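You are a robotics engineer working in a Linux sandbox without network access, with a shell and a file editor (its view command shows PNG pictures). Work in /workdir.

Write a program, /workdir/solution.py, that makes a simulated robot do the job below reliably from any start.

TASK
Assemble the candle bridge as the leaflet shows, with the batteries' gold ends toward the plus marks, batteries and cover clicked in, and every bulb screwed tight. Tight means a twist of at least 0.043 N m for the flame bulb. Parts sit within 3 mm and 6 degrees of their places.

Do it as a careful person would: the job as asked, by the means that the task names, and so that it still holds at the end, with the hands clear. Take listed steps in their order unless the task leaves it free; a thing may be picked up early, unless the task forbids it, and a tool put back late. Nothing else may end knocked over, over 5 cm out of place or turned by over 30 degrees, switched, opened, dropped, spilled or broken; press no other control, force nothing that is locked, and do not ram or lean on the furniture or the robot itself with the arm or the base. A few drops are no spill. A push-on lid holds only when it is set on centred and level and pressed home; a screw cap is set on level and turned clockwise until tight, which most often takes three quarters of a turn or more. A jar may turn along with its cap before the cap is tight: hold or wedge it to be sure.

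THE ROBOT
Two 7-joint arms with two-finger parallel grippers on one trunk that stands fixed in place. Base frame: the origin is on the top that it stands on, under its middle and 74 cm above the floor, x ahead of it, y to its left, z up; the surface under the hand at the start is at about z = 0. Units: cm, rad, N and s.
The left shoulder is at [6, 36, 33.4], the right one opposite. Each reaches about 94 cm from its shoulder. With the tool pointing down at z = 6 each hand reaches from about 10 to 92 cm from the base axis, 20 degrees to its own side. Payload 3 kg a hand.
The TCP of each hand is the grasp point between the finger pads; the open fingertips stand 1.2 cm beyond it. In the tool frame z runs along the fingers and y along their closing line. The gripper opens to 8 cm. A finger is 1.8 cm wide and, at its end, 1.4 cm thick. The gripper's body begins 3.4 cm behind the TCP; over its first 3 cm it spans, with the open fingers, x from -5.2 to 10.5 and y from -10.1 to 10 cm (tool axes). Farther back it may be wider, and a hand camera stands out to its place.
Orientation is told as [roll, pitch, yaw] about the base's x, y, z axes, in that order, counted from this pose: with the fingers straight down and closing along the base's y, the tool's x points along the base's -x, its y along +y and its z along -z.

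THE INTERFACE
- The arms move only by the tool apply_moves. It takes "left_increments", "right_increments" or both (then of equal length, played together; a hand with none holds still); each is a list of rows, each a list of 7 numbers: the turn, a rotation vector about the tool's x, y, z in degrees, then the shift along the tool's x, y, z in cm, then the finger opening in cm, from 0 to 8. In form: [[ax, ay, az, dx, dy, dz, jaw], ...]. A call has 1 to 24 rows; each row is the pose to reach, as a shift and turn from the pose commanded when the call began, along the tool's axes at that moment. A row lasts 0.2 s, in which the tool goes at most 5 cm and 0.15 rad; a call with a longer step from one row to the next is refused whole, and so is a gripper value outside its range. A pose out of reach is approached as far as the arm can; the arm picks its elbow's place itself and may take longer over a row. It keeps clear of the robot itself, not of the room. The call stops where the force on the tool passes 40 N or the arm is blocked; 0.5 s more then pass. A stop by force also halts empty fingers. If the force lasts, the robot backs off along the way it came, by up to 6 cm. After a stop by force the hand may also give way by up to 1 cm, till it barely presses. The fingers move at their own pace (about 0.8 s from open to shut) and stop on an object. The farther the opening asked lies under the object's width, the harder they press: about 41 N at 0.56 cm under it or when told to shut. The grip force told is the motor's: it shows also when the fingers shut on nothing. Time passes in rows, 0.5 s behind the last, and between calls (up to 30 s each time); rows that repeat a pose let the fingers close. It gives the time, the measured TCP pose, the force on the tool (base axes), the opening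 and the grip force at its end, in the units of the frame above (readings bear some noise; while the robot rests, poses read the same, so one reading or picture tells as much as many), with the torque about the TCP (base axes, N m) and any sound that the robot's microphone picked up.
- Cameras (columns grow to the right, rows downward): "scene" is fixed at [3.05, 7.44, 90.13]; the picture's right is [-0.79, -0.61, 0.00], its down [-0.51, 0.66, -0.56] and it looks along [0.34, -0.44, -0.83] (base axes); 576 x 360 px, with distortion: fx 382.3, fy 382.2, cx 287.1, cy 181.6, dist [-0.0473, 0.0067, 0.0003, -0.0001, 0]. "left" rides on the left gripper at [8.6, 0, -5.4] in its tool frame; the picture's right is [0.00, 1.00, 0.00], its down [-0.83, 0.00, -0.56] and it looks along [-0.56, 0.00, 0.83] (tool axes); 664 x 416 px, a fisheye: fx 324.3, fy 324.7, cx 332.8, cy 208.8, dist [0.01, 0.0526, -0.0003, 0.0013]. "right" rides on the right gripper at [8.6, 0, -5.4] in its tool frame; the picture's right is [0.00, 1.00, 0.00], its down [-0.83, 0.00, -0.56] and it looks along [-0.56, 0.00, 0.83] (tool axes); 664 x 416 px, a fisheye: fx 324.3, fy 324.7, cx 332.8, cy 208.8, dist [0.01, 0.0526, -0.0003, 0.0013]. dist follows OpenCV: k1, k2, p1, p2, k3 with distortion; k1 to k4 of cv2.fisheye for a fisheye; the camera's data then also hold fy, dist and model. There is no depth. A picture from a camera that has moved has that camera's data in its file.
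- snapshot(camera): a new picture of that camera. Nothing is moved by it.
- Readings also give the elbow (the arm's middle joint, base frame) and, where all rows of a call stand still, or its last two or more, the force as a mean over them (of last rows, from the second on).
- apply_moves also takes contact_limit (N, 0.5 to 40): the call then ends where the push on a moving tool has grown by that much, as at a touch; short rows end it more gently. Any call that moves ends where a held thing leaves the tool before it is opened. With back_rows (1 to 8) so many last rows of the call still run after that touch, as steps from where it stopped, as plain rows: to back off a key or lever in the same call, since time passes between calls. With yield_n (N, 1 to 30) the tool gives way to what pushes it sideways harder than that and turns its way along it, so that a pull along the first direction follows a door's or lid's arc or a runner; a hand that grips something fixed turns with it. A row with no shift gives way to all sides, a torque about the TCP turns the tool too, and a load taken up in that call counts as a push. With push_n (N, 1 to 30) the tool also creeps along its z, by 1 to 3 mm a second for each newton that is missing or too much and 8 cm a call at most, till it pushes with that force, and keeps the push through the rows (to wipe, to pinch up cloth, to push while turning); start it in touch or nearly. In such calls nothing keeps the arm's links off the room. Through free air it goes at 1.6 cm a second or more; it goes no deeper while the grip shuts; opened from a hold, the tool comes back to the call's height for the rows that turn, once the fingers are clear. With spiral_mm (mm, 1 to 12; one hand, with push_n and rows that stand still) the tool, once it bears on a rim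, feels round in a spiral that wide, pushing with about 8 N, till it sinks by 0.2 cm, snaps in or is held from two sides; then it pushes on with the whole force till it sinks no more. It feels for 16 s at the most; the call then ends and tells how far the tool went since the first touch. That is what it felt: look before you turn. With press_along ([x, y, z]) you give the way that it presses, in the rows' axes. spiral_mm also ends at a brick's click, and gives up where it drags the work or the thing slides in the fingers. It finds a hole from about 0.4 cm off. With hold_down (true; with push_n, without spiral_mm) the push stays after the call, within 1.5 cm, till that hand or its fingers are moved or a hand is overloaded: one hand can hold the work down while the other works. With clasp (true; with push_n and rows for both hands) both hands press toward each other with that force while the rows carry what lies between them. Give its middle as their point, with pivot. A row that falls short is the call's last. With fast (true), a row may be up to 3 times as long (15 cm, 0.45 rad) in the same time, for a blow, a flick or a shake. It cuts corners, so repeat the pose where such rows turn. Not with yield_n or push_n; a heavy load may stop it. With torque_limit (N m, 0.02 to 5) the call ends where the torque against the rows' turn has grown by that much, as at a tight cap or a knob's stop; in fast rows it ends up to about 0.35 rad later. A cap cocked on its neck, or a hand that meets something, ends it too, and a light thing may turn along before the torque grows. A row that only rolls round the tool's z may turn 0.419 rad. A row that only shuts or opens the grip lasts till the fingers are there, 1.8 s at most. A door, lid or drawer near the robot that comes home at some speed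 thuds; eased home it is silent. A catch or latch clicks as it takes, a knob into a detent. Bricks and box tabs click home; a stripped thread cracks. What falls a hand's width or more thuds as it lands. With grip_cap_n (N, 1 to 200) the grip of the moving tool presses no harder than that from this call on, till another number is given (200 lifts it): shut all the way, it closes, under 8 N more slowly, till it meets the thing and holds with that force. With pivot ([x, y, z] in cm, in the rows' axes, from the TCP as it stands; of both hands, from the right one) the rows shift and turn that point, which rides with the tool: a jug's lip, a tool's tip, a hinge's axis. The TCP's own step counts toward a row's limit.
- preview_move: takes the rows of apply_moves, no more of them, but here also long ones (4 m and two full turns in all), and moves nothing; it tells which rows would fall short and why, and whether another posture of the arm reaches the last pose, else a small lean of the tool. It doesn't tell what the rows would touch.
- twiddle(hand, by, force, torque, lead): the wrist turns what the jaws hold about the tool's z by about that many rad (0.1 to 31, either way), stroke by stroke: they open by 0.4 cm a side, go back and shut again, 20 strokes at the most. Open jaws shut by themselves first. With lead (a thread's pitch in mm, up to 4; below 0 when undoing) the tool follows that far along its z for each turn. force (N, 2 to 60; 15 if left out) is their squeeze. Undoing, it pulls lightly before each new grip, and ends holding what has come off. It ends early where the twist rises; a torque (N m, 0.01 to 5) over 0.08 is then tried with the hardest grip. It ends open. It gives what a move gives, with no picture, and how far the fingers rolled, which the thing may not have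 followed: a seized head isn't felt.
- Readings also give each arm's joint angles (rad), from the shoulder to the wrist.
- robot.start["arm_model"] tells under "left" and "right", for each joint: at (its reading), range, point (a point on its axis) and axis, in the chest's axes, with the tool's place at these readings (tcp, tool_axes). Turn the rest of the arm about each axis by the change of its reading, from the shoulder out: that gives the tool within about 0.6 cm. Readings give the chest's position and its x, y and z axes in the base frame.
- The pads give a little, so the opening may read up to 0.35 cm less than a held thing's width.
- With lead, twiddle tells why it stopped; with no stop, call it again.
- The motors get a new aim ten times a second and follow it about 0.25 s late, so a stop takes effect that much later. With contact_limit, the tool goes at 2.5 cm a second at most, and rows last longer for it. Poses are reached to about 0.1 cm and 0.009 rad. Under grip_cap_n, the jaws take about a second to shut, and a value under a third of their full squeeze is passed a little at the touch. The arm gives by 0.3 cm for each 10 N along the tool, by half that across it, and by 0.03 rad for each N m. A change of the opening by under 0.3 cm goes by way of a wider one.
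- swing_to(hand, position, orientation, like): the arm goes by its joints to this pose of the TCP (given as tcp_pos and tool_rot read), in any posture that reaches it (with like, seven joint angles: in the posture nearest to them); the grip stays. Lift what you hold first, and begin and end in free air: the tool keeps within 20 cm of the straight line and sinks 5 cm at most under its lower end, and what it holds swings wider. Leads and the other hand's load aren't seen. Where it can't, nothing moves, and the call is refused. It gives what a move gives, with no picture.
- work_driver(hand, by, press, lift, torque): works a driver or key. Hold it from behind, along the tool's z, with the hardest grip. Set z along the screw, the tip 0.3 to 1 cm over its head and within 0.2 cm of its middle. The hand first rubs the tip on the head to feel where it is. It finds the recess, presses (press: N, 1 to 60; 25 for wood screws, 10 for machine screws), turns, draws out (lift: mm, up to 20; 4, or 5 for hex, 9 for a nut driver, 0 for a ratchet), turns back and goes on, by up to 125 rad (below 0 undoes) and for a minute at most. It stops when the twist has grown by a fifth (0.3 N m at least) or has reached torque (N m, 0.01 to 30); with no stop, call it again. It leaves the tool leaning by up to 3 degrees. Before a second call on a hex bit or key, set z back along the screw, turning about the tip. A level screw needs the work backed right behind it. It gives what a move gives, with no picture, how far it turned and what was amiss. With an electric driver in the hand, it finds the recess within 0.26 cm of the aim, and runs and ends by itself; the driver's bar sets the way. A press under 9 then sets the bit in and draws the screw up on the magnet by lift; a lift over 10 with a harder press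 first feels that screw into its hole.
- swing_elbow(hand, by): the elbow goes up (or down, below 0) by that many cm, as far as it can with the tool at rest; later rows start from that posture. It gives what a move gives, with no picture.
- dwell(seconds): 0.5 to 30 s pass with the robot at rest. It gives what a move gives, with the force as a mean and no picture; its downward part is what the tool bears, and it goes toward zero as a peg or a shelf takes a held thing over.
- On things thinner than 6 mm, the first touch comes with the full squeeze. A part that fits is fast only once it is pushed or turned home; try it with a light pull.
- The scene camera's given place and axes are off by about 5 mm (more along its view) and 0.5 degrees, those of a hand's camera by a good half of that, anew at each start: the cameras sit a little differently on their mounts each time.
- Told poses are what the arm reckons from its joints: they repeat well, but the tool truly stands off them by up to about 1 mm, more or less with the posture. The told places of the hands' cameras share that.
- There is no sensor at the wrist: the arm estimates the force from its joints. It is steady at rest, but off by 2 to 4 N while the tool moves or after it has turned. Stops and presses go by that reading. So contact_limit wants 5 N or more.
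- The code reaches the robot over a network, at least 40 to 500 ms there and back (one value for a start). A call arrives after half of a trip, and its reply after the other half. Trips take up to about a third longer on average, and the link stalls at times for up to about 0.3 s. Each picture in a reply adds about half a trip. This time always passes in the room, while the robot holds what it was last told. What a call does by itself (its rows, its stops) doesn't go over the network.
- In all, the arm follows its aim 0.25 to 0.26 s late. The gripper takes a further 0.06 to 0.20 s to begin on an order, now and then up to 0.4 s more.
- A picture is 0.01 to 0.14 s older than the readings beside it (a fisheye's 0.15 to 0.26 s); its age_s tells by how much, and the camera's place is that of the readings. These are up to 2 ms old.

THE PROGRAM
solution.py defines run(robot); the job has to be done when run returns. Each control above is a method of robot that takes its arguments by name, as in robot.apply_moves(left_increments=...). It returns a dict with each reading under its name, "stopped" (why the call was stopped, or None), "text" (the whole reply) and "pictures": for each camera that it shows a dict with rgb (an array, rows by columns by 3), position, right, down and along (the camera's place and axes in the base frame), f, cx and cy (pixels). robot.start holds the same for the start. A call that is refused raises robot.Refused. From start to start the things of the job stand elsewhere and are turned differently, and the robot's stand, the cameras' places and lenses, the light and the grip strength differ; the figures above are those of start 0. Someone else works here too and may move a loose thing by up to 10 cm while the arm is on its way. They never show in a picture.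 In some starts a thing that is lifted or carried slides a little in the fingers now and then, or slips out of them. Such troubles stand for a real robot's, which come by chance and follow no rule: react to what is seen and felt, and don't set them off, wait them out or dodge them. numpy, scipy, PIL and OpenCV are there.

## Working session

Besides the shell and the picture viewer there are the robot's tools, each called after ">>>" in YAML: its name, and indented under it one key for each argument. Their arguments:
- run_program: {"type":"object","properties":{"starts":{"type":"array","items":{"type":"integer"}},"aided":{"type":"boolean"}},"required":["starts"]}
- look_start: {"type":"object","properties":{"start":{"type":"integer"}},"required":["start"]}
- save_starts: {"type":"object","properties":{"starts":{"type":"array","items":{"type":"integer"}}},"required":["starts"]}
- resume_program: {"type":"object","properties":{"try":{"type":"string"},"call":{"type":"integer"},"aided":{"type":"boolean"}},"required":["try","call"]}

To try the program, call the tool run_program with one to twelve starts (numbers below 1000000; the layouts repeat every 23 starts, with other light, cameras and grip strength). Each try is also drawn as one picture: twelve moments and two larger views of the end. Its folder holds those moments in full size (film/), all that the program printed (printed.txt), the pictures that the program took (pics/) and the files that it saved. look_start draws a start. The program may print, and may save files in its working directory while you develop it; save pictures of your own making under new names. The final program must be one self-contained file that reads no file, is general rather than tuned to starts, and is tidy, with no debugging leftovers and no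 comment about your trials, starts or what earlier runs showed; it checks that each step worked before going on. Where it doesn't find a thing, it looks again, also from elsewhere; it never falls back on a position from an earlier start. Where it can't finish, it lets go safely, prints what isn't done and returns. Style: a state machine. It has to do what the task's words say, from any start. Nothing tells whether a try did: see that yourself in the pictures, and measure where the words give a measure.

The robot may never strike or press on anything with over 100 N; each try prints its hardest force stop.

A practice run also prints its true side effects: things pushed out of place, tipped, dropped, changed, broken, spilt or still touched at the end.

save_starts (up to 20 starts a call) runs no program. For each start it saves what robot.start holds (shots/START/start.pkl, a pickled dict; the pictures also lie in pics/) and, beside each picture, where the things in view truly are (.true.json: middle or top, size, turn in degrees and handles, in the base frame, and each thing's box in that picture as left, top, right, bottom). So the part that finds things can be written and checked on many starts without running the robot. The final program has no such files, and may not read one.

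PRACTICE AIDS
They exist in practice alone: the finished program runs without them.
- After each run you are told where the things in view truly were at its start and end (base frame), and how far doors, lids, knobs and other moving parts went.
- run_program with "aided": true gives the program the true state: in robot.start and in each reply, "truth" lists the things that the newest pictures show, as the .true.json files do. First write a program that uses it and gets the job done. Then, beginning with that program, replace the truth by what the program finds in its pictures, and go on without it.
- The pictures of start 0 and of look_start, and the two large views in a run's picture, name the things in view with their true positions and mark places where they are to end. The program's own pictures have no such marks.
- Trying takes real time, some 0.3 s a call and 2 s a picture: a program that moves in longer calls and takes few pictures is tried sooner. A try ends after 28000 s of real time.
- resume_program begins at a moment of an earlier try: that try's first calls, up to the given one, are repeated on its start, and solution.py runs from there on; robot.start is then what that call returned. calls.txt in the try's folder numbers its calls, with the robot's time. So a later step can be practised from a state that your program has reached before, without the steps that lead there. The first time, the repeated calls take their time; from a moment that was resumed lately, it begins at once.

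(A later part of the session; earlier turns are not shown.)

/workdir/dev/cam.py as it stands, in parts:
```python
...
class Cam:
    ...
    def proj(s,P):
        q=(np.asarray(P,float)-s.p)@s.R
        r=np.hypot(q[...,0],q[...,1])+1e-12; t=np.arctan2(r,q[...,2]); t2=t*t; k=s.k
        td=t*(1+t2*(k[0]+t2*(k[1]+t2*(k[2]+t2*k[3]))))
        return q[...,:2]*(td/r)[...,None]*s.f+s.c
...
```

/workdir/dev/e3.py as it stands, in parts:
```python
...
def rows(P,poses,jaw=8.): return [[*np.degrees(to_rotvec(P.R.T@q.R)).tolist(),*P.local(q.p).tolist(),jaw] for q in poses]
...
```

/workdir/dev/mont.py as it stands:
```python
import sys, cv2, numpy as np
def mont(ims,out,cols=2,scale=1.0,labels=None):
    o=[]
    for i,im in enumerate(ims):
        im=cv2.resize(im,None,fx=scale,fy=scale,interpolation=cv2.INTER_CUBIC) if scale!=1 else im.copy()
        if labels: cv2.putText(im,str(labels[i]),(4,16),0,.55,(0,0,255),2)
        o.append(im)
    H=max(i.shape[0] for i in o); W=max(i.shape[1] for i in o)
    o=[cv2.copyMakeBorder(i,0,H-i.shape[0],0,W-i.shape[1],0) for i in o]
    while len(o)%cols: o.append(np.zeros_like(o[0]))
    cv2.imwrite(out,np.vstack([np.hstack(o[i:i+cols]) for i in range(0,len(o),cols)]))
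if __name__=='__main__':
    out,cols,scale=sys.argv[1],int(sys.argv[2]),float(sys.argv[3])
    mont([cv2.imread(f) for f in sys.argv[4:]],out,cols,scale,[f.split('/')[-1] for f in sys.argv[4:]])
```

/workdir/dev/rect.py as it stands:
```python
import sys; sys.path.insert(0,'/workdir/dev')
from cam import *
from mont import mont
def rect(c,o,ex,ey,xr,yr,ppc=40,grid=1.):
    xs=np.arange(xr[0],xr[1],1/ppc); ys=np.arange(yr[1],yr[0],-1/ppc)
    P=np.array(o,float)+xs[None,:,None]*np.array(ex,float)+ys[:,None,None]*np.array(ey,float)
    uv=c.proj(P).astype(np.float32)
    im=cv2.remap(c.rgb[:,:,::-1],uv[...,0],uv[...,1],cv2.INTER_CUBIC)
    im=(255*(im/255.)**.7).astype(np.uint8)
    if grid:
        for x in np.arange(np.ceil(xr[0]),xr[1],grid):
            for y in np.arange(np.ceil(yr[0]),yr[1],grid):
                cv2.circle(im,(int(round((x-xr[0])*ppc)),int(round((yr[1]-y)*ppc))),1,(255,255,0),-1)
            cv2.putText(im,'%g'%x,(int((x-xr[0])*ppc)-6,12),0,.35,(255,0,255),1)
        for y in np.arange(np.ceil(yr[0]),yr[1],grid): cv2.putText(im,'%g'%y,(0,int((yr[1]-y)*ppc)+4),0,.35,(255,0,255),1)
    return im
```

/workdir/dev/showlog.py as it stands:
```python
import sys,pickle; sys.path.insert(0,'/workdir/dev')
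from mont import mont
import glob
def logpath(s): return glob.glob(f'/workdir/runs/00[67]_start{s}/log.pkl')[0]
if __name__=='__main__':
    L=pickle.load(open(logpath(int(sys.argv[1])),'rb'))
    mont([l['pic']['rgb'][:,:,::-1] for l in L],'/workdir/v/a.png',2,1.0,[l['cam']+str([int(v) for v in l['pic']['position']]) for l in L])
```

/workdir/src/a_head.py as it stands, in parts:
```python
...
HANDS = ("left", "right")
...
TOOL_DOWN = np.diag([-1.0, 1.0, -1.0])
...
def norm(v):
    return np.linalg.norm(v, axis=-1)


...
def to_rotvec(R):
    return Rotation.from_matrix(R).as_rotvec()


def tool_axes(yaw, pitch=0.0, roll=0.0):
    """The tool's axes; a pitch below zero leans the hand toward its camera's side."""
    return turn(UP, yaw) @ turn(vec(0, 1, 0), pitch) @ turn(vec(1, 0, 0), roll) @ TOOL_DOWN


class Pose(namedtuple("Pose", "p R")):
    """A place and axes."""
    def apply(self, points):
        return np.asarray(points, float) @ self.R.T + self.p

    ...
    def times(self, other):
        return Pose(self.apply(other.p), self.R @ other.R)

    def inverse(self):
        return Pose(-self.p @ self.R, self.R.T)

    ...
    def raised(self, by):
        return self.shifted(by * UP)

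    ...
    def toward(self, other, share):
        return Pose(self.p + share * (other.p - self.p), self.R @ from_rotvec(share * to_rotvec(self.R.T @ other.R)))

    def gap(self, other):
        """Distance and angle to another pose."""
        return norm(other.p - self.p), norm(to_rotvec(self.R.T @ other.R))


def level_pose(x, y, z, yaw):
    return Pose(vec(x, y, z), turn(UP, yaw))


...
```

View /workdir/v/b.png

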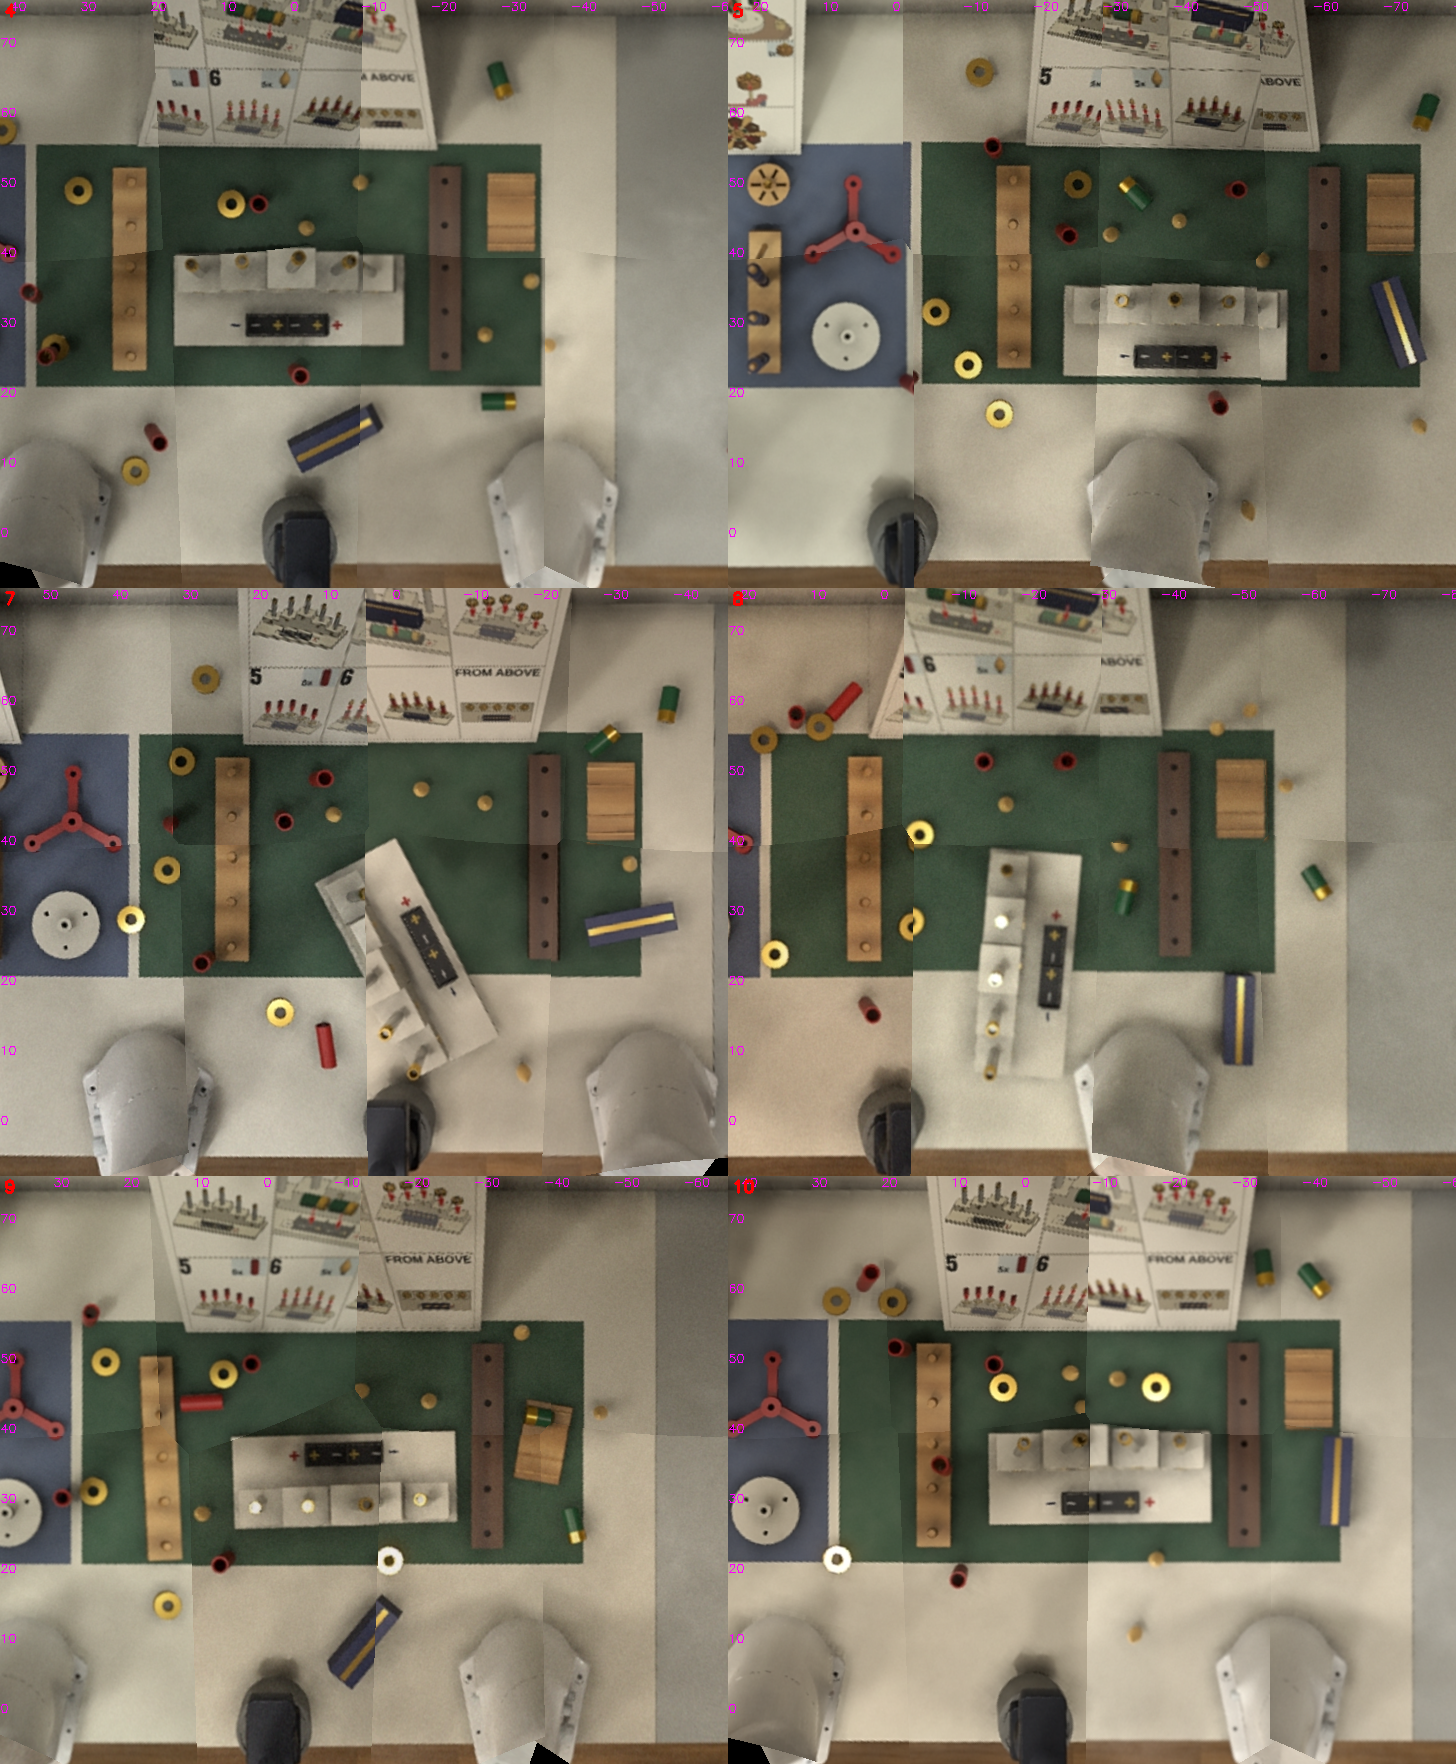

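View /workdir/v/c.png

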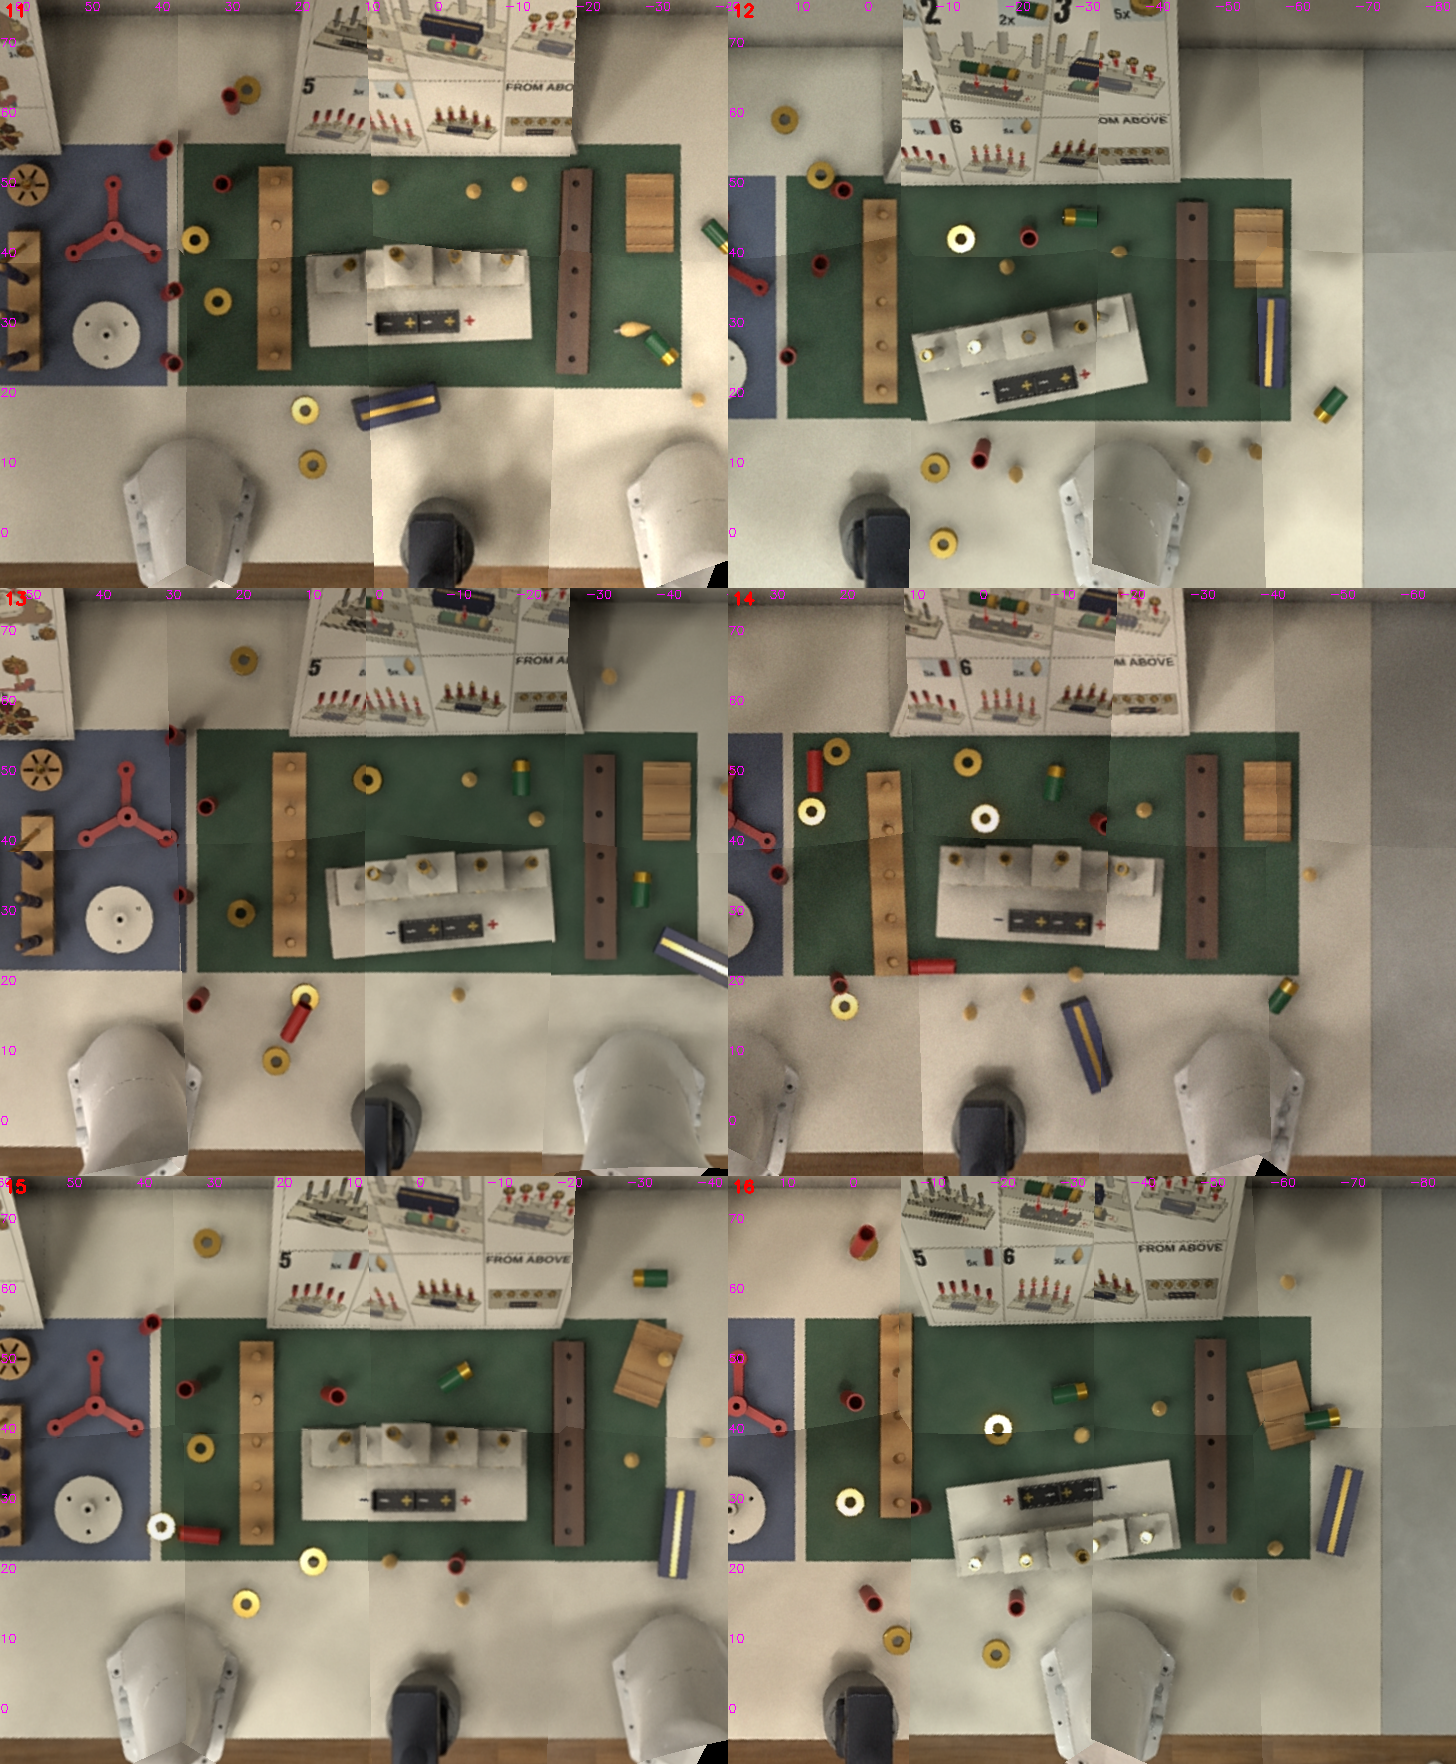

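View /workdir/v/a.png

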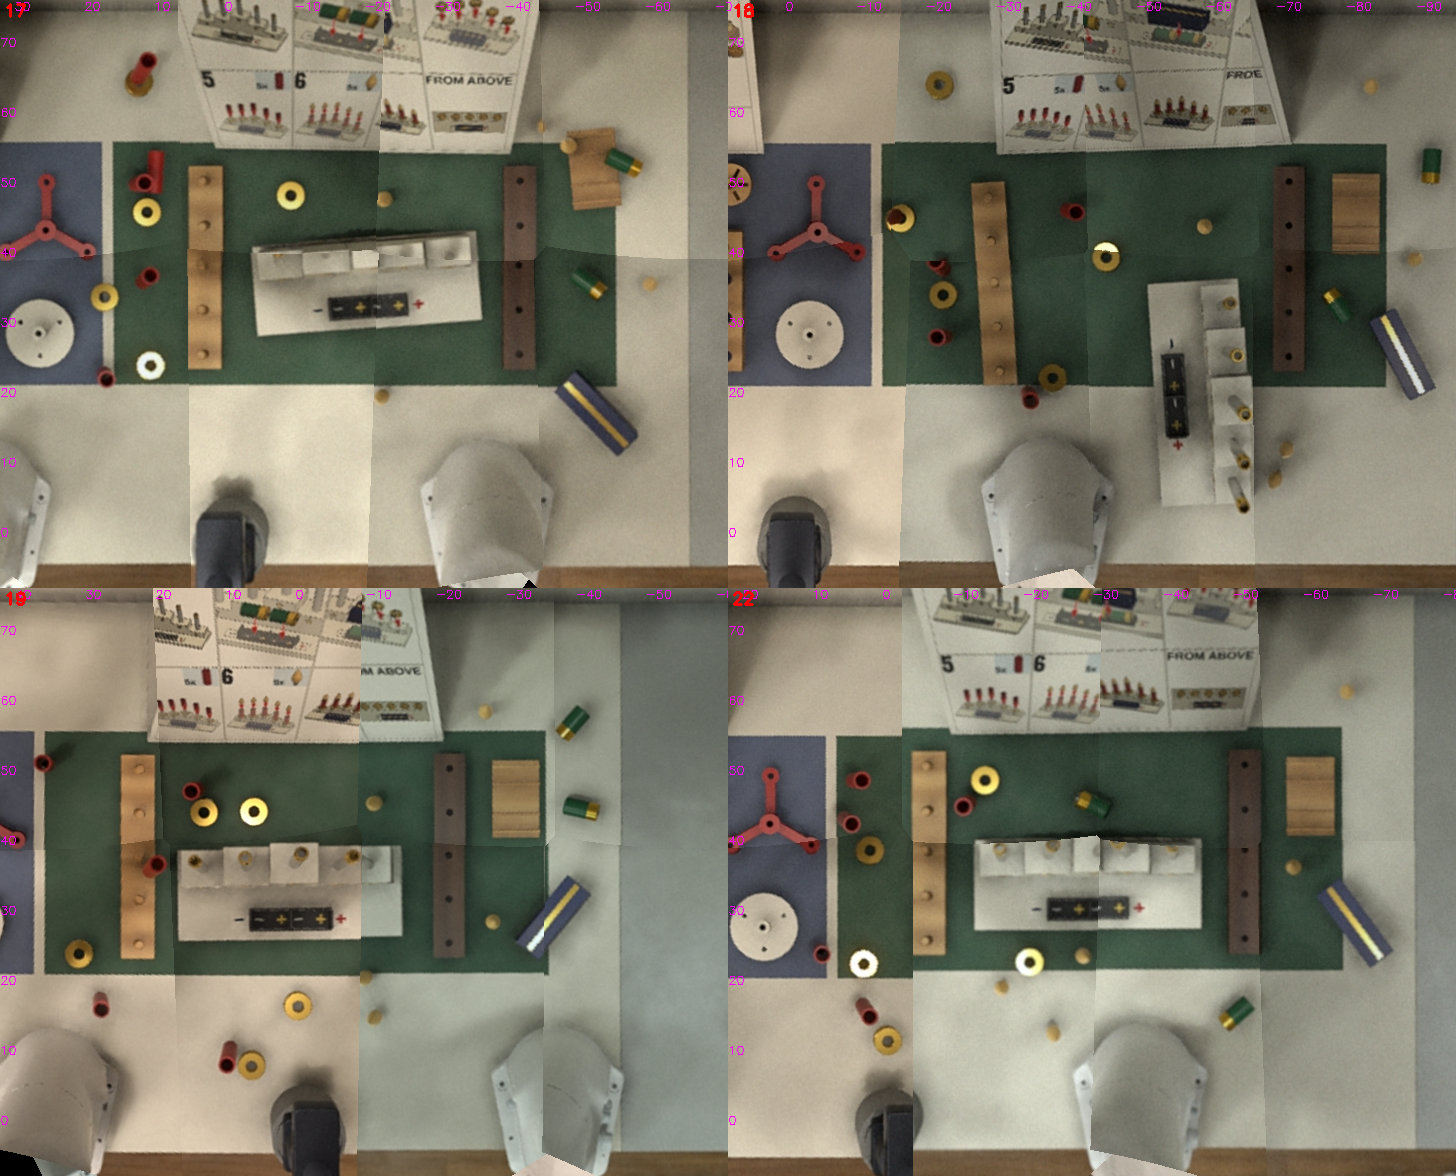

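```bash
cd /workdir && cat > dev/tr.py <<'E'
import sys,pickle,json,glob; sys.path.insert(0,'/workdir/dev')
from showlog import logpath
import numpy as np
def alltruth(s):
    th={}
    def add(T):
        if isinstance(T,dict): T=T.get('things',[])
        for t in T or []:
            for k in list(th):
                if k[0]==t['name'] and np.abs(np.subtract(k[1],t['centre'])).max()<.35: break
            else: th[(t['name'],tuple(t['centre']))]=t
    for c in ['scene','left','right']: add(json.load(open(f'/workdir/shots/{s}/pics/000_{c}.true.json')))
    for l in pickle.load(open(logpath(s),'rb')): add(l['truth'])
    return sorted(th.values(),key=lambda t:t['name'])
if __name__=='__main__':
    for t in alltruth(int(sys.argv[1])): print(t['name'],t['centre'],t['size'],t['yaw'],t['tilt'],{k:v for k,v in t.items() if k not in('name','centre','size','yaw','tilt','box','foot_top_z')})
    names={}
    for s in range(23):
        for t in alltruth(s): names.setdefault((t['name'],tuple(t['size'])),[]).append(s)
    for k,v in names.items(): print(k,len(v))
E
python3 dev/tr.py 20; python3 - <<'E'
import pickle
L=pickle.load(open('/workdir/runs/007_start20/log.pkl','rb'))
print(L[0]['reply']['text']); print({k:v for k,v in L[0]['pic'].items() if k!='rgb'}); print(type(L[0]['truth']), [ (len(l['truth']),sum('box' in t for t in l['truth'])) for l in L])
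E
```

```text
candle bridge [33.3, -0.1, 7.4] [32.0, 13.0, 14.8] -95.0 0 {}
candle sleeve [20.0, 40.8, 2.9] [2.2, 2.2, 5.8] 65.0 0 {}
candle sleeve [25.8, 40.0, 2.9] [2.2, 2.2, 5.8] 0.0 0 {}
candle sleeve [17.3, 2.6, 2.9] [2.2, 2.2, 5.8] -104.0 0 {}
candle sleeve [15.8, 8.8, 2.9] [2.2, 2.2, 5.8] 81.0 0 {}
candle sleeve [22.6, 9.2, 2.9] [2.2, 2.2, 5.8] 5.0 0 {}
drip ring [22.1, 38.8, 0.6] [4.0, 4.0, 1.1] -163.0 0 {}
drip ring [21.3, 17.0, 0.6] [4.0, 4.0, 1.1] 3.0 0 {}
drip ring [46.8, -1.6, 0.6] [4.0, 4.0, 1.1] 148.0 0 {}
drip ring [32.2, 35.7, 0.6] [4.0, 4.0, 1.1] -150.0 0 {}
drip ring [43.8, 32.3, 0.6] [4.0, 4.0, 1.1] -14.0 0 {}
flame bulb [9.8, -13.0, 2.6] [2.0, 2.0, 5.2] 119.0 0 {}
flame bulb [57.1, -21.6, 2.6] [2.0, 2.0, 5.2] -135.0 0 {}
flame bulb [23.3, -30.0, 2.6] [2.0, 2.0, 5.2] -172.0 0 {}
flame bulb [12.5, -19.9, 2.6] [2.0, 2.0, 5.2] -150.0 0 {}
flame bulb [19.9, -9.7, 2.6] [2.0, 2.0, 5.2] -39.0 0 {}
('candle bridge', (32.0, 13.0, 14.8)) 23
('candle sleeve', (2.2, 2.2, 5.8)) 115
('drip ring', (4.0, 4.0, 1.1)) 115
('flame bulb', (2.0, 2.0, 5.2)) 115
('battery', (5.0, 2.6, 2.6)) 10
('battery cover', (12.4, 4.0, 3.1)) 1
clock: 5.8
left_tcp_pos: [54.97, 43.54, 40.02]
left_tool_rot: [0.0, 0.3, 0.155]
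left_contact_force: [2.0, 0.9, -2.0]
left_ft_torque: [-0.05, 0.12, 0.01]
left_opening: 8.01
left_gripper_force: 0.1
left_joint angles: [0.744, -0.009, -0.894, 1.855, -0.005, 1.592, 0.007]
left_elbow: [13.9, 37.41, 65.11]
right_tcp_pos: [32.03, -67.97, 41.97]
right_tool_rot: [-0.002, 0.0, -0.6]
right_contact_force: [-1.6, 1.0, 1.2]
right_ft_torque: [0.06, -0.13, -0.09]
right_opening: 8.01
right_gripper_force: 0.1
right_joint angles: [-0.838, -0.464, -0.04, 2.314, -0.021, 1.292, -0.269]
right_elbow: [1.2, -31.19, 65.4]
chest position: [-0.02, 0.01, 33.41]
chest axes: [[1.0, 0.0, 0.0], [0.0, 1.0, 0.0], [0.0, 0.0, 1.0]]
{'position': array([48.49, 42.51, 47.73]), 'right': array([-1.555e-01,  9.878e-01, -9.000e-04]), 'down': array([0.9447, 0.149 , 0.2922]), 'along': array([ 0.2888,  0.0446, -0.9564]), 'f': 324.3, 'cx': 332.8, 'cy': 208.8, 'fy': 324.7, 'dist': array([ 0.01  ,  0.0526, -0.0003,  0.0013]), 'model': 'fisheye', 'age_s': 0.238}
<class 'list'> [(16, 0), (16, 0), (16, 0), (16, 0), (16, 0), (16, 0), (16, 0), (16, 0)]
```

```bash
cd /workdir && cat > dev/xl.py <<'E'
import pickle,time
class X:
    def __init__(s,robot):
        s.r=robot; s.last=robot.start; s.jaw={h:8. for h in HANDS}; s.log=[]; s.n=0
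    def pose(s,h): return Pose(np.array(s.last[h+'_tcp_pos'],float),Rotation.from_euler('xyz',s.last[h+'_tool_rot']).as_matrix()@TOOL_DOWN)
    def tell(s,h,tag):
        L=s.last; s.n+=1
        ex=[l for l in L['text'].split('\n') if not l.startswith(('left_','right_','chest','clock','left joints','right joints'))]
        print(f"#{s.n} {tag} t={L['clock']} p={L[h+'_tcp_pos']} r={L[h+'_tool_rot']} F={L[h+'_contact_force']} T={L[h+'_ft_torque']} o={L[h+'_opening']} g={L[h+'_gripper_force']} {L['stopped'] or ''} {ex or ''}")
    def go(s,h,*poses,jaw=None,step=4.,hold=0,tag='',**kw):
        if jaw is not None: s.jaw[h]=jaw
        a=s.pose(h); seq=[]
        for b in poses:
            d,ang=a.gap(b); n=max(1,int(np.ceil(d/step)),int(np.ceil(ang/.13)))
            seq+=[a.toward(b,(i+1)/n) for i in range(n)]; a=b
        seq+=[a]*hold
        while seq:
            ch,seq=seq[:24],seq[24:]; inv=s.pose(h).inverse(); rows=[]
            for b in ch:
                t=inv.times(b); rows.append([*np.degrees(to_rotvec(t.R)).tolist(),*t.p.tolist(),s.jaw[h]])
            s.last=s.r.apply_moves(**{h+'_increments':rows},**kw)
            s.tell(h,f"{tag} err={np.round(s.pose(h).p-ch[-1].p,2)}")
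            if s.last['stopped']: break
        return s.last
    def still(s,h,jaw=None,n=1,tag='',**kw):
        if jaw is not None: s.jaw[h]=jaw
        s.last=s.r.apply_moves(**{h+'_increments':[[0,0,0,0,0,0,s.jaw[h]]]*n},**kw); s.tell(h,tag); return s.last
    def swing(s,h,P):
        s.last=s.r.swing_to(hand=h,position=P.p.tolist(),orientation=Rotation.from_matrix(P.R@TOOL_DOWN).as_euler('xyz').tolist()); s.tell(h,'swing')
    def snap(s,h,tag=''):
        r=s.r.snapshot(camera=h); s.n+=1; print(f'#{s.n} snap {len(s.log)} {tag}')
        s.log.append(dict(tag=tag,cam=h,pic=dict(r['pictures'][h]),reply={k:v for k,v in s.last.items() if k not in('pictures','truth')},truth=r.get('truth')))
        pickle.dump(s.log,open('log.pkl','wb')); return r
def T(p,yaw=0,pitch=0,roll=0): return Pose(np.array(p,float),tool_axes(*np.radians([yaw,pitch,roll])))
E
cat > dev/mk.sh <<'E'
#!/bin/bash
cd /workdir; cat src/a_head.py src/b_kin.py dev/xl.py "$@" > solution.py
E
chmod +x dev/mk.sh
python3 - <<'E'
import sys; sys.path.insert(0,'/workdir/dev')
from rect import *
from showlog import logpath
L=pickle.load(open(logpath(20),'rb')); ims=[]
for o,z in (((46,-11),1.3),((56,-37),1.3),((30,-32),3.1)):
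    cs=[Cam(l['pic']) for l in L]; P=np.r_[o,z]
    cs=[c for c in cs if 20<c.proj(P)[0]<640 and 20<c.proj(P)[1]<280]; cs.sort(key=lambda c:np.linalg.norm(c.p-P))
    for c in cs[:2]: ims.append(rect(c,[0,0,z],[1,0,0],[0,1,0],(o[0]-8,o[0]+8),(o[1]-8,o[1]+8),ppc=28))
mont(ims[::2]+ims[1::2],'v/a.png',3)
E
```

```text
(no output)
```

View /workdir/v/a.png

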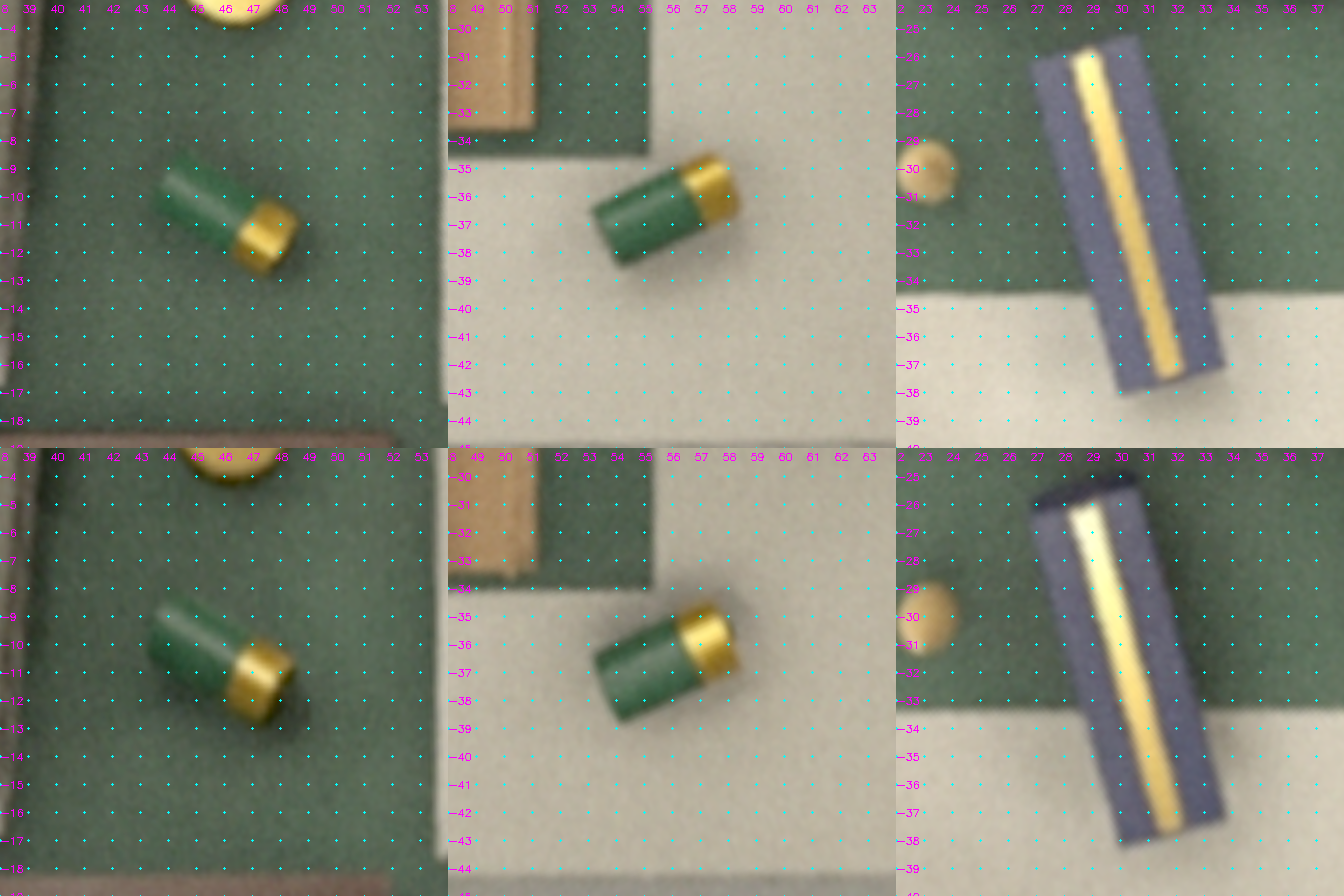

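```bash
cd /workdir && cat > dev/e5.py <<'E'
B=level_pose(33.3,-0.1,0,np.radians(-95))
def run(robot):
    x=X(robot); h='right'
    x.swing('left',T([32,68,42],34))
    x.go(h,T([56,-36.5,30],24),T([56,-36.5,10],24)); x.snap(h,'battery')
    x.go(h,T([56,-36.5,1.7],24),jaw=5); x.still(h,0,tag='cross grip'); x.snap(h,'cross held'); x.still(h,5)
    x.go(h,T([56,-36.5,10],24),T([56,-36.5,10],114),jaw=8); x.snap(h,'battery')
    x.go(h,T([56,-36.5,2.0],114),step=2); x.still(h,0,tag='end grip'); x.snap(h,'end held')
    x.go(h,T([56,-36.5,14],114),T([30,-30,14],-5),T(B.apply([2.8,-3.5,14]),-5)); x.snap(h,'hover14')
    x.go(h,T(B.apply([2.8,-3.5,7]),-5)); x.snap(h,'hover7')
    x.go(h,T(B.apply([2.8,-3.5,2.5]),-5),step=.25,contact_limit=6,tag='touch'); x.snap(h,'touch')
    x.still(h,6.2); x.snap(h,'released')
    x.go(h,T(B.apply([2.8,-3.5,9]),-5)); x.still(h,0); x.snap(h,'lifted')
    x.go(h,T(B.apply([2.8,-3.5,3.5]),-5),step=.3,contact_limit=6,tag='press touch')
    for i in range(4):
        x.go(h,x.pose(h).raised(-.2),step=.1,tag='press')
        if x.last['right_contact_force'][2]>30: break
    x.go(h,T(B.apply([2.8,-3.5,10]),-5)); x.still(h,8); x.snap(h,'pressed')
E
dev/mk.sh dev/e5.py
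```

```text
(no output)
```

>>> run_program:
  starts: [20]
  aided: true

```text
start 20: the program crashed; ended at 21 s after 14 calls; force stops 0; side effects: cb cell is still touched; picture: runs/008_start20/film.png
truly, at the start (base frame, cm): candle bridge middle [33.3, -0.1, 7.4], turned -95.0 degrees; drip ring middle [22.1, 38.8, 0.6], turned -163.0 degrees; candle sleeve middle [20.0, 40.8, 2.9], turned 65.0 degrees; drip ring middle [21.3, 17.0, 0.6], turned 3.0 degrees; candle sleeve middle [25.8, 40.0, 2.9], turned 0.0 degrees; drip ring middle [46.8, -1.6, 0.6], turned 148.0 degrees; candle sleeve middle [17.3, 2.6, 2.9], turned -104.0 degrees; drip ring middle [32.2, 35.7, 0.6], turned -150.0 degrees; candle sleeve middle [15.8, 8.8, 2.9], turned 81.0 degrees; drip ring middle [43.8, 32.3, 0.6], turned -14.0 degrees; candle sleeve middle [22.6, 9.2, 2.9], turned 5.0 degrees; flame bulb middle [9.8, -13.0, 2.6], turned 119.0 degrees; flame bulb middle [57.1, -21.6, 2.6], turned -135.0 degrees; flame bulb middle [23.3, -30.0, 2.6], turned -172.0 degrees; flame bulb middle [12.5, -19.9, 2.6], turned -150.0 degrees; flame bulb middle [19.9, -9.7, 2.6], turned -39.0 degrees
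truly, at the end (base frame, cm): candle bridge middle [33.3, -0.1, 7.4], turned -95.0 degrees; drip ring middle [22.1, 38.8, 0.6], turned -163.0 degrees; drip ring middle [21.3, 17.0, 0.6], turned 3.0 degrees; candle sleeve middle [25.8, 40.0, 2.9], turned 0.0 degrees; drip ring middle [46.8, -1.6, 0.6], turned 148.0 degrees; candle sleeve middle [17.3, 2.6, 2.9], turned -104.0 degrees; drip ring middle [32.2, 35.7, 0.6], turned -150.0 degrees; candle sleeve middle [15.8, 8.8, 2.9], turned 81.0 degrees; drip ring middle [43.8, 32.3, 0.6], turned -14.0 degrees; candle sleeve middle [22.6, 9.2, 2.9], turned 5.0 degrees; flame bulb middle [57.1, -21.6, 2.6], turned -135.0 degrees; flame bulb middle [23.3, -30.0, 2.6], turned -172.0 degrees; flame bulb middle [12.5, -19.9, 2.6], turned -150.0 degrees; flame bulb middle [19.9, -9.7, 2.6], turned -39.0 degrees; battery middle [46.5, -10.5, 1.3], turned -32.0 degrees; battery middle [31.5, -30.5, 13.3], turned -88.0 degrees
#1 swing t=2.4 p=[32.13, 67.89, 41.98] r=[0.004, -0.002, 0.588] F=[0.4, 0.4, -1.6] T=[-0.03, -0.08, -0.02] o=8.01 g=0.0  
#2  err=[ 0.01 -0.06  0.02] t=4.8 p=[56.01, -36.56, 10.02] r=[0.003, 0.004, 0.423] F=[-1.2, 0.6, -0.7] T=[-0.17, -0.16, -0.02] o=8.01 g=0.1  
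#3 snap 0 battery
#4  err=[ 0.02 -0.03 -0.03] t=6.1 p=[56.02, -36.53, 1.67] r=[-0.005, -0.004, 0.415] F=[-0.3, -0.2, 0.2] T=[-0.04, -0.01, -0.18] o=5.01 g=0.1  
#5 cross grip t=7.3 p=[56.0, -36.53, 1.66] r=[-0.005, -0.004, 0.415] F=[-0.5, -0.1, -0.2] T=[-0.02, -0.02, -0.18] o=2.49 g=26.5  
#6 snap 1 cross held
#7  t=8.6 p=[56.0, -36.53, 1.66] r=[-0.005, -0.004, 0.415] F=[-0.5, -0.2, -0.1] T=[0.01, -0.01, -0.19] o=4.98 g=0.0  
#8  err=[0.06 0.09 0.05] t=12.4 p=[56.06, -36.41, 10.05] r=[-0.002, 0.002, 1.991] F=[-1.2, -0.2, -3.0] T=[-0.07, -0.13, -0.44] o=7.98 g=0.0  
#9 snap 2 battery
#10  err=[-0.04  0.03 -0.01] t=14.3 p=[55.96, -36.47, 1.99] r=[0.002, -0.002, 1.986] F=[-0.7, 0.3, -2.2] T=[0.01, 0.0, -0.29] o=7.98 g=0.1  
#11 end grip t=15.9 p=[55.97, -36.49, 1.99] r=[0.002, -0.002, 1.986] F=[-0.7, -0.3, -2.8] T=[0.09, -0.02, -0.3] o=4.95 g=25.6  
#12 snap 3 end held
#13  err=[  1.67 -16.18   0.  ] t=21.2 p=[31.42, -30.51, 14.0] r=[0.002, 0.005, 0.031] F=[-1.3, 0.2, -0.9] T=[-0.09, -0.07, -0.28] o=4.95 g=25.9  ['right hand out of reach, approached as far as the arm can: row 20 (row 20: joint 4 at its end (1 is at the shoulder); short by 1.5 cm and 0.122 rad)']
Traceback (most recent call last):
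  File "solution.py", line 218, in run
    x.go(h,T([56,-36.5,14],114),T([30,-30,14],-5),T(B.apply([2.8,-3.5,14]),-5)); x.snap(h,'hover14')
    ~~~~^^^^^^^^^^^^^^^^^^^^^^^^^^^^^^^^^^^^^^^^^^^^^^^^^^^^^^^^^^^^^^^^^^^^^^^
  File "solution.py", line 196, in go
    s.last=s.r.apply_moves(**{h+'_increments':rows},**kw)
           ~~~~~~~~~~~~~~~^^^^^^^^^^^^^^^^^^^^^^^^^^^^^^^
Refused: row 1 steps farther than a row can; nothing moved
```

```bash
cd /workdir && cat runs/008_start20/calls.txt | cut -c1-150; sed -i "s/T(\[30,-30,14\],-5)/T([36,-22,14],-5)/" dev/e5.py && sed -i "s/if s.last\['stopped'\]: break/if s.last['stopped'] or 'out of reach' in s.last['text']: break/" dev/xl.py && dev/mk.sh dev/e5.py
```

```text
1 2.4 s swing_to
2 4.8 s apply_moves
3 4.8 s snapshot
4 6.1 s apply_moves
5 7.3 s apply_moves
6 7.4 s snapshot
7 8.6 s apply_moves
8 12.4 s apply_moves
9 12.5 s snapshot
10 14.3 s apply_moves
11 15.9 s apply_moves
12 16.0 s snapshot
13 21.2 s apply_moves
```

>>> run_program:
  starts: [20]
  aided: true

```text
start 20: the program ran to its end; ended at 41 s after 32 calls; force stops 1, the hardest at 40 N; side effects: none; picture: runs/009_start20/film.png
truly, at the start (base frame, cm): candle bridge middle [33.3, -0.1, 7.4], turned -95.0 degrees; drip ring middle [22.1, 38.8, 0.6], turned -163.0 degrees; candle sleeve middle [20.0, 40.8, 2.9], turned 65.0 degrees; drip ring middle [21.3, 17.0, 0.6], turned 3.0 degrees; candle sleeve middle [25.8, 40.0, 2.9], turned 0.0 degrees; drip ring middle [46.8, -1.6, 0.6], turned 148.0 degrees; candle sleeve middle [17.3, 2.6, 2.9], turned -104.0 degrees; drip ring middle [32.2, 35.7, 0.6], turned -150.0 degrees; candle sleeve middle [15.8, 8.8, 2.9], turned 81.0 degrees; drip ring middle [43.8, 32.3,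 0.6], turned -14.0 degrees; candle sleeve middle [22.6, 9.2, 2.9], turned 5.0 degrees; flame bulb middle [9.8, -13.0, 2.6], turned 119.0 degrees; flame bulb middle [57.1, -21.6, 2.6], turned -135.0 degrees; flame bulb middle [23.3, -30.0, 2.6], turned -172.0 degrees; flame bulb middle [12.5, -19.9, 2.6], turned -150.0 degrees; flame bulb middle [19.9, -9.7, 2.6], turned -39.0 degrees
truly, at the end (base frame, cm): candle bridge middle [33.3, -0.1, 7.4], turned -95.0 degrees; drip ring middle [22.1, 38.8, 0.6], turned -163.0 degrees; drip ring middle [21.3, 17.0, 0.6], turned 3.0 degrees; candle sleeve middle [25.8, 40.0, 2.9], turned 0.0 degrees; drip ring middle [46.8, -1.6, 0.6], turned 148.0 degrees; candle sleeve middle [17.3, 2.6, 2.9], turned -104.0 degrees; drip ring middle [32.2, 35.7, 0.6], turned -150.0 degrees; candle sleeve middle [15.8, 8.8, 2.9], turned 81.0 degrees; drip ring middle [43.8, 32.3, 0.6], turned -14.0 degrees; candle sleeve middle [22.6, 9.2, 2.9], turned 5.0 degrees; flame bulb middle [9.8, -13.0, 2.6], turned 119.0 degrees; flame bulb middle [57.1, -21.6, 2.6], turned -135.0 degrees; flame bulb middle [23.3, -30.0, 2.6], turned -172.0 degrees; flame bulb middle [12.5, -19.9, 2.6], turned -150.0 degrees; flame bulb middle [19.9, -9.7, 2.6], turned -39.0 degrees; battery middle [46.5, -10.5, 1.3], turned -32.0 degrees
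 passed its limit at 40 N (the readings are from after the stop); the commanded pose is now the measured one ['stops so far: 1, the hardest at 40 N', 'stopped in row 13 (right hand): the force on the tool passed its limit at 40 N (the readings are from after the stop); the commanded pose is now the measured one']
#19 snap 6 touch
#20  t=27.1 p=[29.62, -2.72, 4.23] r=[0.005, 0.0, -0.087] F=[0.4, -0.1, -0.8] T=[-0.03, -0.04, -0.05] o=6.15 g=0.1  ['stops so far: 1, the hardest at 40 N']
#21 snap 7 released
#22  err=[0.02 0.03 0.05] t=28.2 p=[29.59, -2.55, 9.05] r=[-0.005, 0.002, -0.087] F=[0.6, -0.3, -1.3] T=[0.04, 0.18, 0.09] o=6.15 g=0.1  ['stops so far: 1, the hardest at 40 N']
#23  t=29.6 p=[29.6, -2.54, 9.04] r=[-0.005, 0.002, -0.087] F=[0.6, -0.2, -0.9] T=[0.03, 0.16, 0.1] o=0.0 g=20.6  ['stops so far: 1, the hardest at 40 N']
#24 snap 8 lifted
#25 press touch err=[0.01 0.07 2.27] t=33.1 p=[29.58, -2.51, 5.77] r=[-0.005, 0.002, -0.085] F=[-1.0, 0.1, 0.7] T=[-0.18, -0.13, 0.01] o=0.0 g=20.2 stopped in row 13 (right hand): the force on the tool changed by as much as was asked; the commanded pose now lies on the row's line, as far along as the tool got ['stops so far: 1, the hardest at 40 N', "stopped in row 13 (right hand): the force on the tool changed by as much as was asked; the commanded pose now lies on the row's line, as far along as the tool got"]
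#26 press err=[-0.01 -0.02 -0.03] t=34.3 p=[29.57, -2.53, 5.54] r=[-0.005, 0.002, -0.087] F=[-1.2, -0.9, 0.7] T=[-0.06, -0.16, 0.04] o=0.0 g=20.4  ['stops so far: 1, the hardest at 40 N']
#27 press err=[0.02 0.   0.13] t=35.4 p=[29.59, -2.53, 5.47] r=[-0.005, 0.002, -0.087] F=[-2.1, -2.6, 6.1] T=[-0.05, -0.16, 0.03] o=0.0 g=20.9  ['stops so far: 1, the hardest at 40 N']
#28 press err=[-0.03  0.01  0.02] t=36.6 p=[29.56, -2.52, 5.29] r=[-0.005, 0.002, -0.087] F=[-2.5, -2.3, 6.6] T=[-0.06, -0.15, 0.0] o=0.0 g=20.1  ['stops so far: 1, the hardest at 40 N']
#29 press err=[0.03 0.   0.02] t=37.8 p=[29.59, -2.52, 5.11] r=[-0.005, 0.002, -0.085] F=[-2.1, -1.7, 6.6] T=[-0.04, -0.12, 0.05] o=0.0 g=20.6  ['heard: snap', 'stops so far: 1, the hardest at 40 N']
#30  err=[-0.09 -0.07 -0.17] t=38.8 p=[29.48, -2.65, 9.83] r=[0.007, -0.002, -0.085] F=[0.3, -0.2, -0.2] T=[-0.03, -0.09, -0.2] o=0.0 g=20.8  ['stops so far: 1, the hardest at 40 N']
#31  t=40.4 p=[29.58, -2.61, 9.81] r=[0.007, -0.002, -0.085] F=[-0.4, -0.4, -0.5] T=[0.02, -0.13, -0.17] o=7.95 g=0.1  ['stops so far: 1, the hardest at 40 N']
#32 snap 9 pressed
```

```bash
cd /workdir && cat > dev/sl.py <<'E'
import sys,pickle; sys.path.insert(0,'/workdir/dev')
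from mont import mont
import numpy as np
run=sys.argv[1]; L=pickle.load(open(f'/workdir/runs/{run}/log.pkl','rb'))
x0,y0,x1,y1=map(int,sys.argv[2].split(',')); sc=float(sys.argv[3]); cols=int(sys.argv[4]); I=list(map(int,sys.argv[5:])) or range(len(L))
mont([(255*(L[i]['pic']['rgb'][y0:y1,x0:x1,::-1]/255.)**.8).astype(np.uint8) for i in I],'/workdir/v/a.png',cols,sc,[f"{i} {L[i]['tag']}" for i in I])
for i in I:
    T=L[i].get('truth') or []
    if len(T)<16: print(i,[(t['name'][-6:],t['centre'],t['yaw'],t['tilt']) for t in T if 'batt' in t['name'] or t['centre'][2]>3.5])
E
sed -n 13,19p runs/009_start20/printed.txt | cut -c1-260; python3 dev/sl.py 009_start20 170,150,500,416 1.5 3 1 3 5 6 7 8 9
```

```text
#13  err=[ 0.02 -0.    0.22] t=20.6 p=[31.73, -9.06, 14.22] r=[0.004, 0.003, -0.084] F=[-1.1, 0.7, -1.7] T=[0.08, -0.07, -0.18] o=4.95 g=25.0  
#14  err=[-0.01  0.03 -0.04] t=21.6 p=[29.56, -2.55, 13.96] r=[-0.005, 0.0, -0.092] F=[-1.8, 0.3, -0.8] T=[0.02, -0.29, 0.0] o=4.95 g=26.0  
#15 snap 4 hover14
#16  err=[ 0.02 -0.06  0.04] t=22.7 p=[29.59, -2.64, 7.04] r=[0.008, -0.002, -0.084] F=[-1.3, 0.1, -0.2] T=[-0.01, -0.04, -0.1] o=4.95 g=25.6  
#17 snap 5 hover7
#18 touch err=[ 0.05 -0.15  1.73] t=26.0 p=[29.62, -2.73, 4.23] r=[0.003, 0.0, -0.087] F=[0.4, -0.2, -1.0] T=[-0.04, 0.01, -0.01] o=4.95 g=26.1 stopped in row 13 (right hand): the force on the tool passed its limit at 40 N (the readings are from after the stop
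#19 snap 6 touch
```

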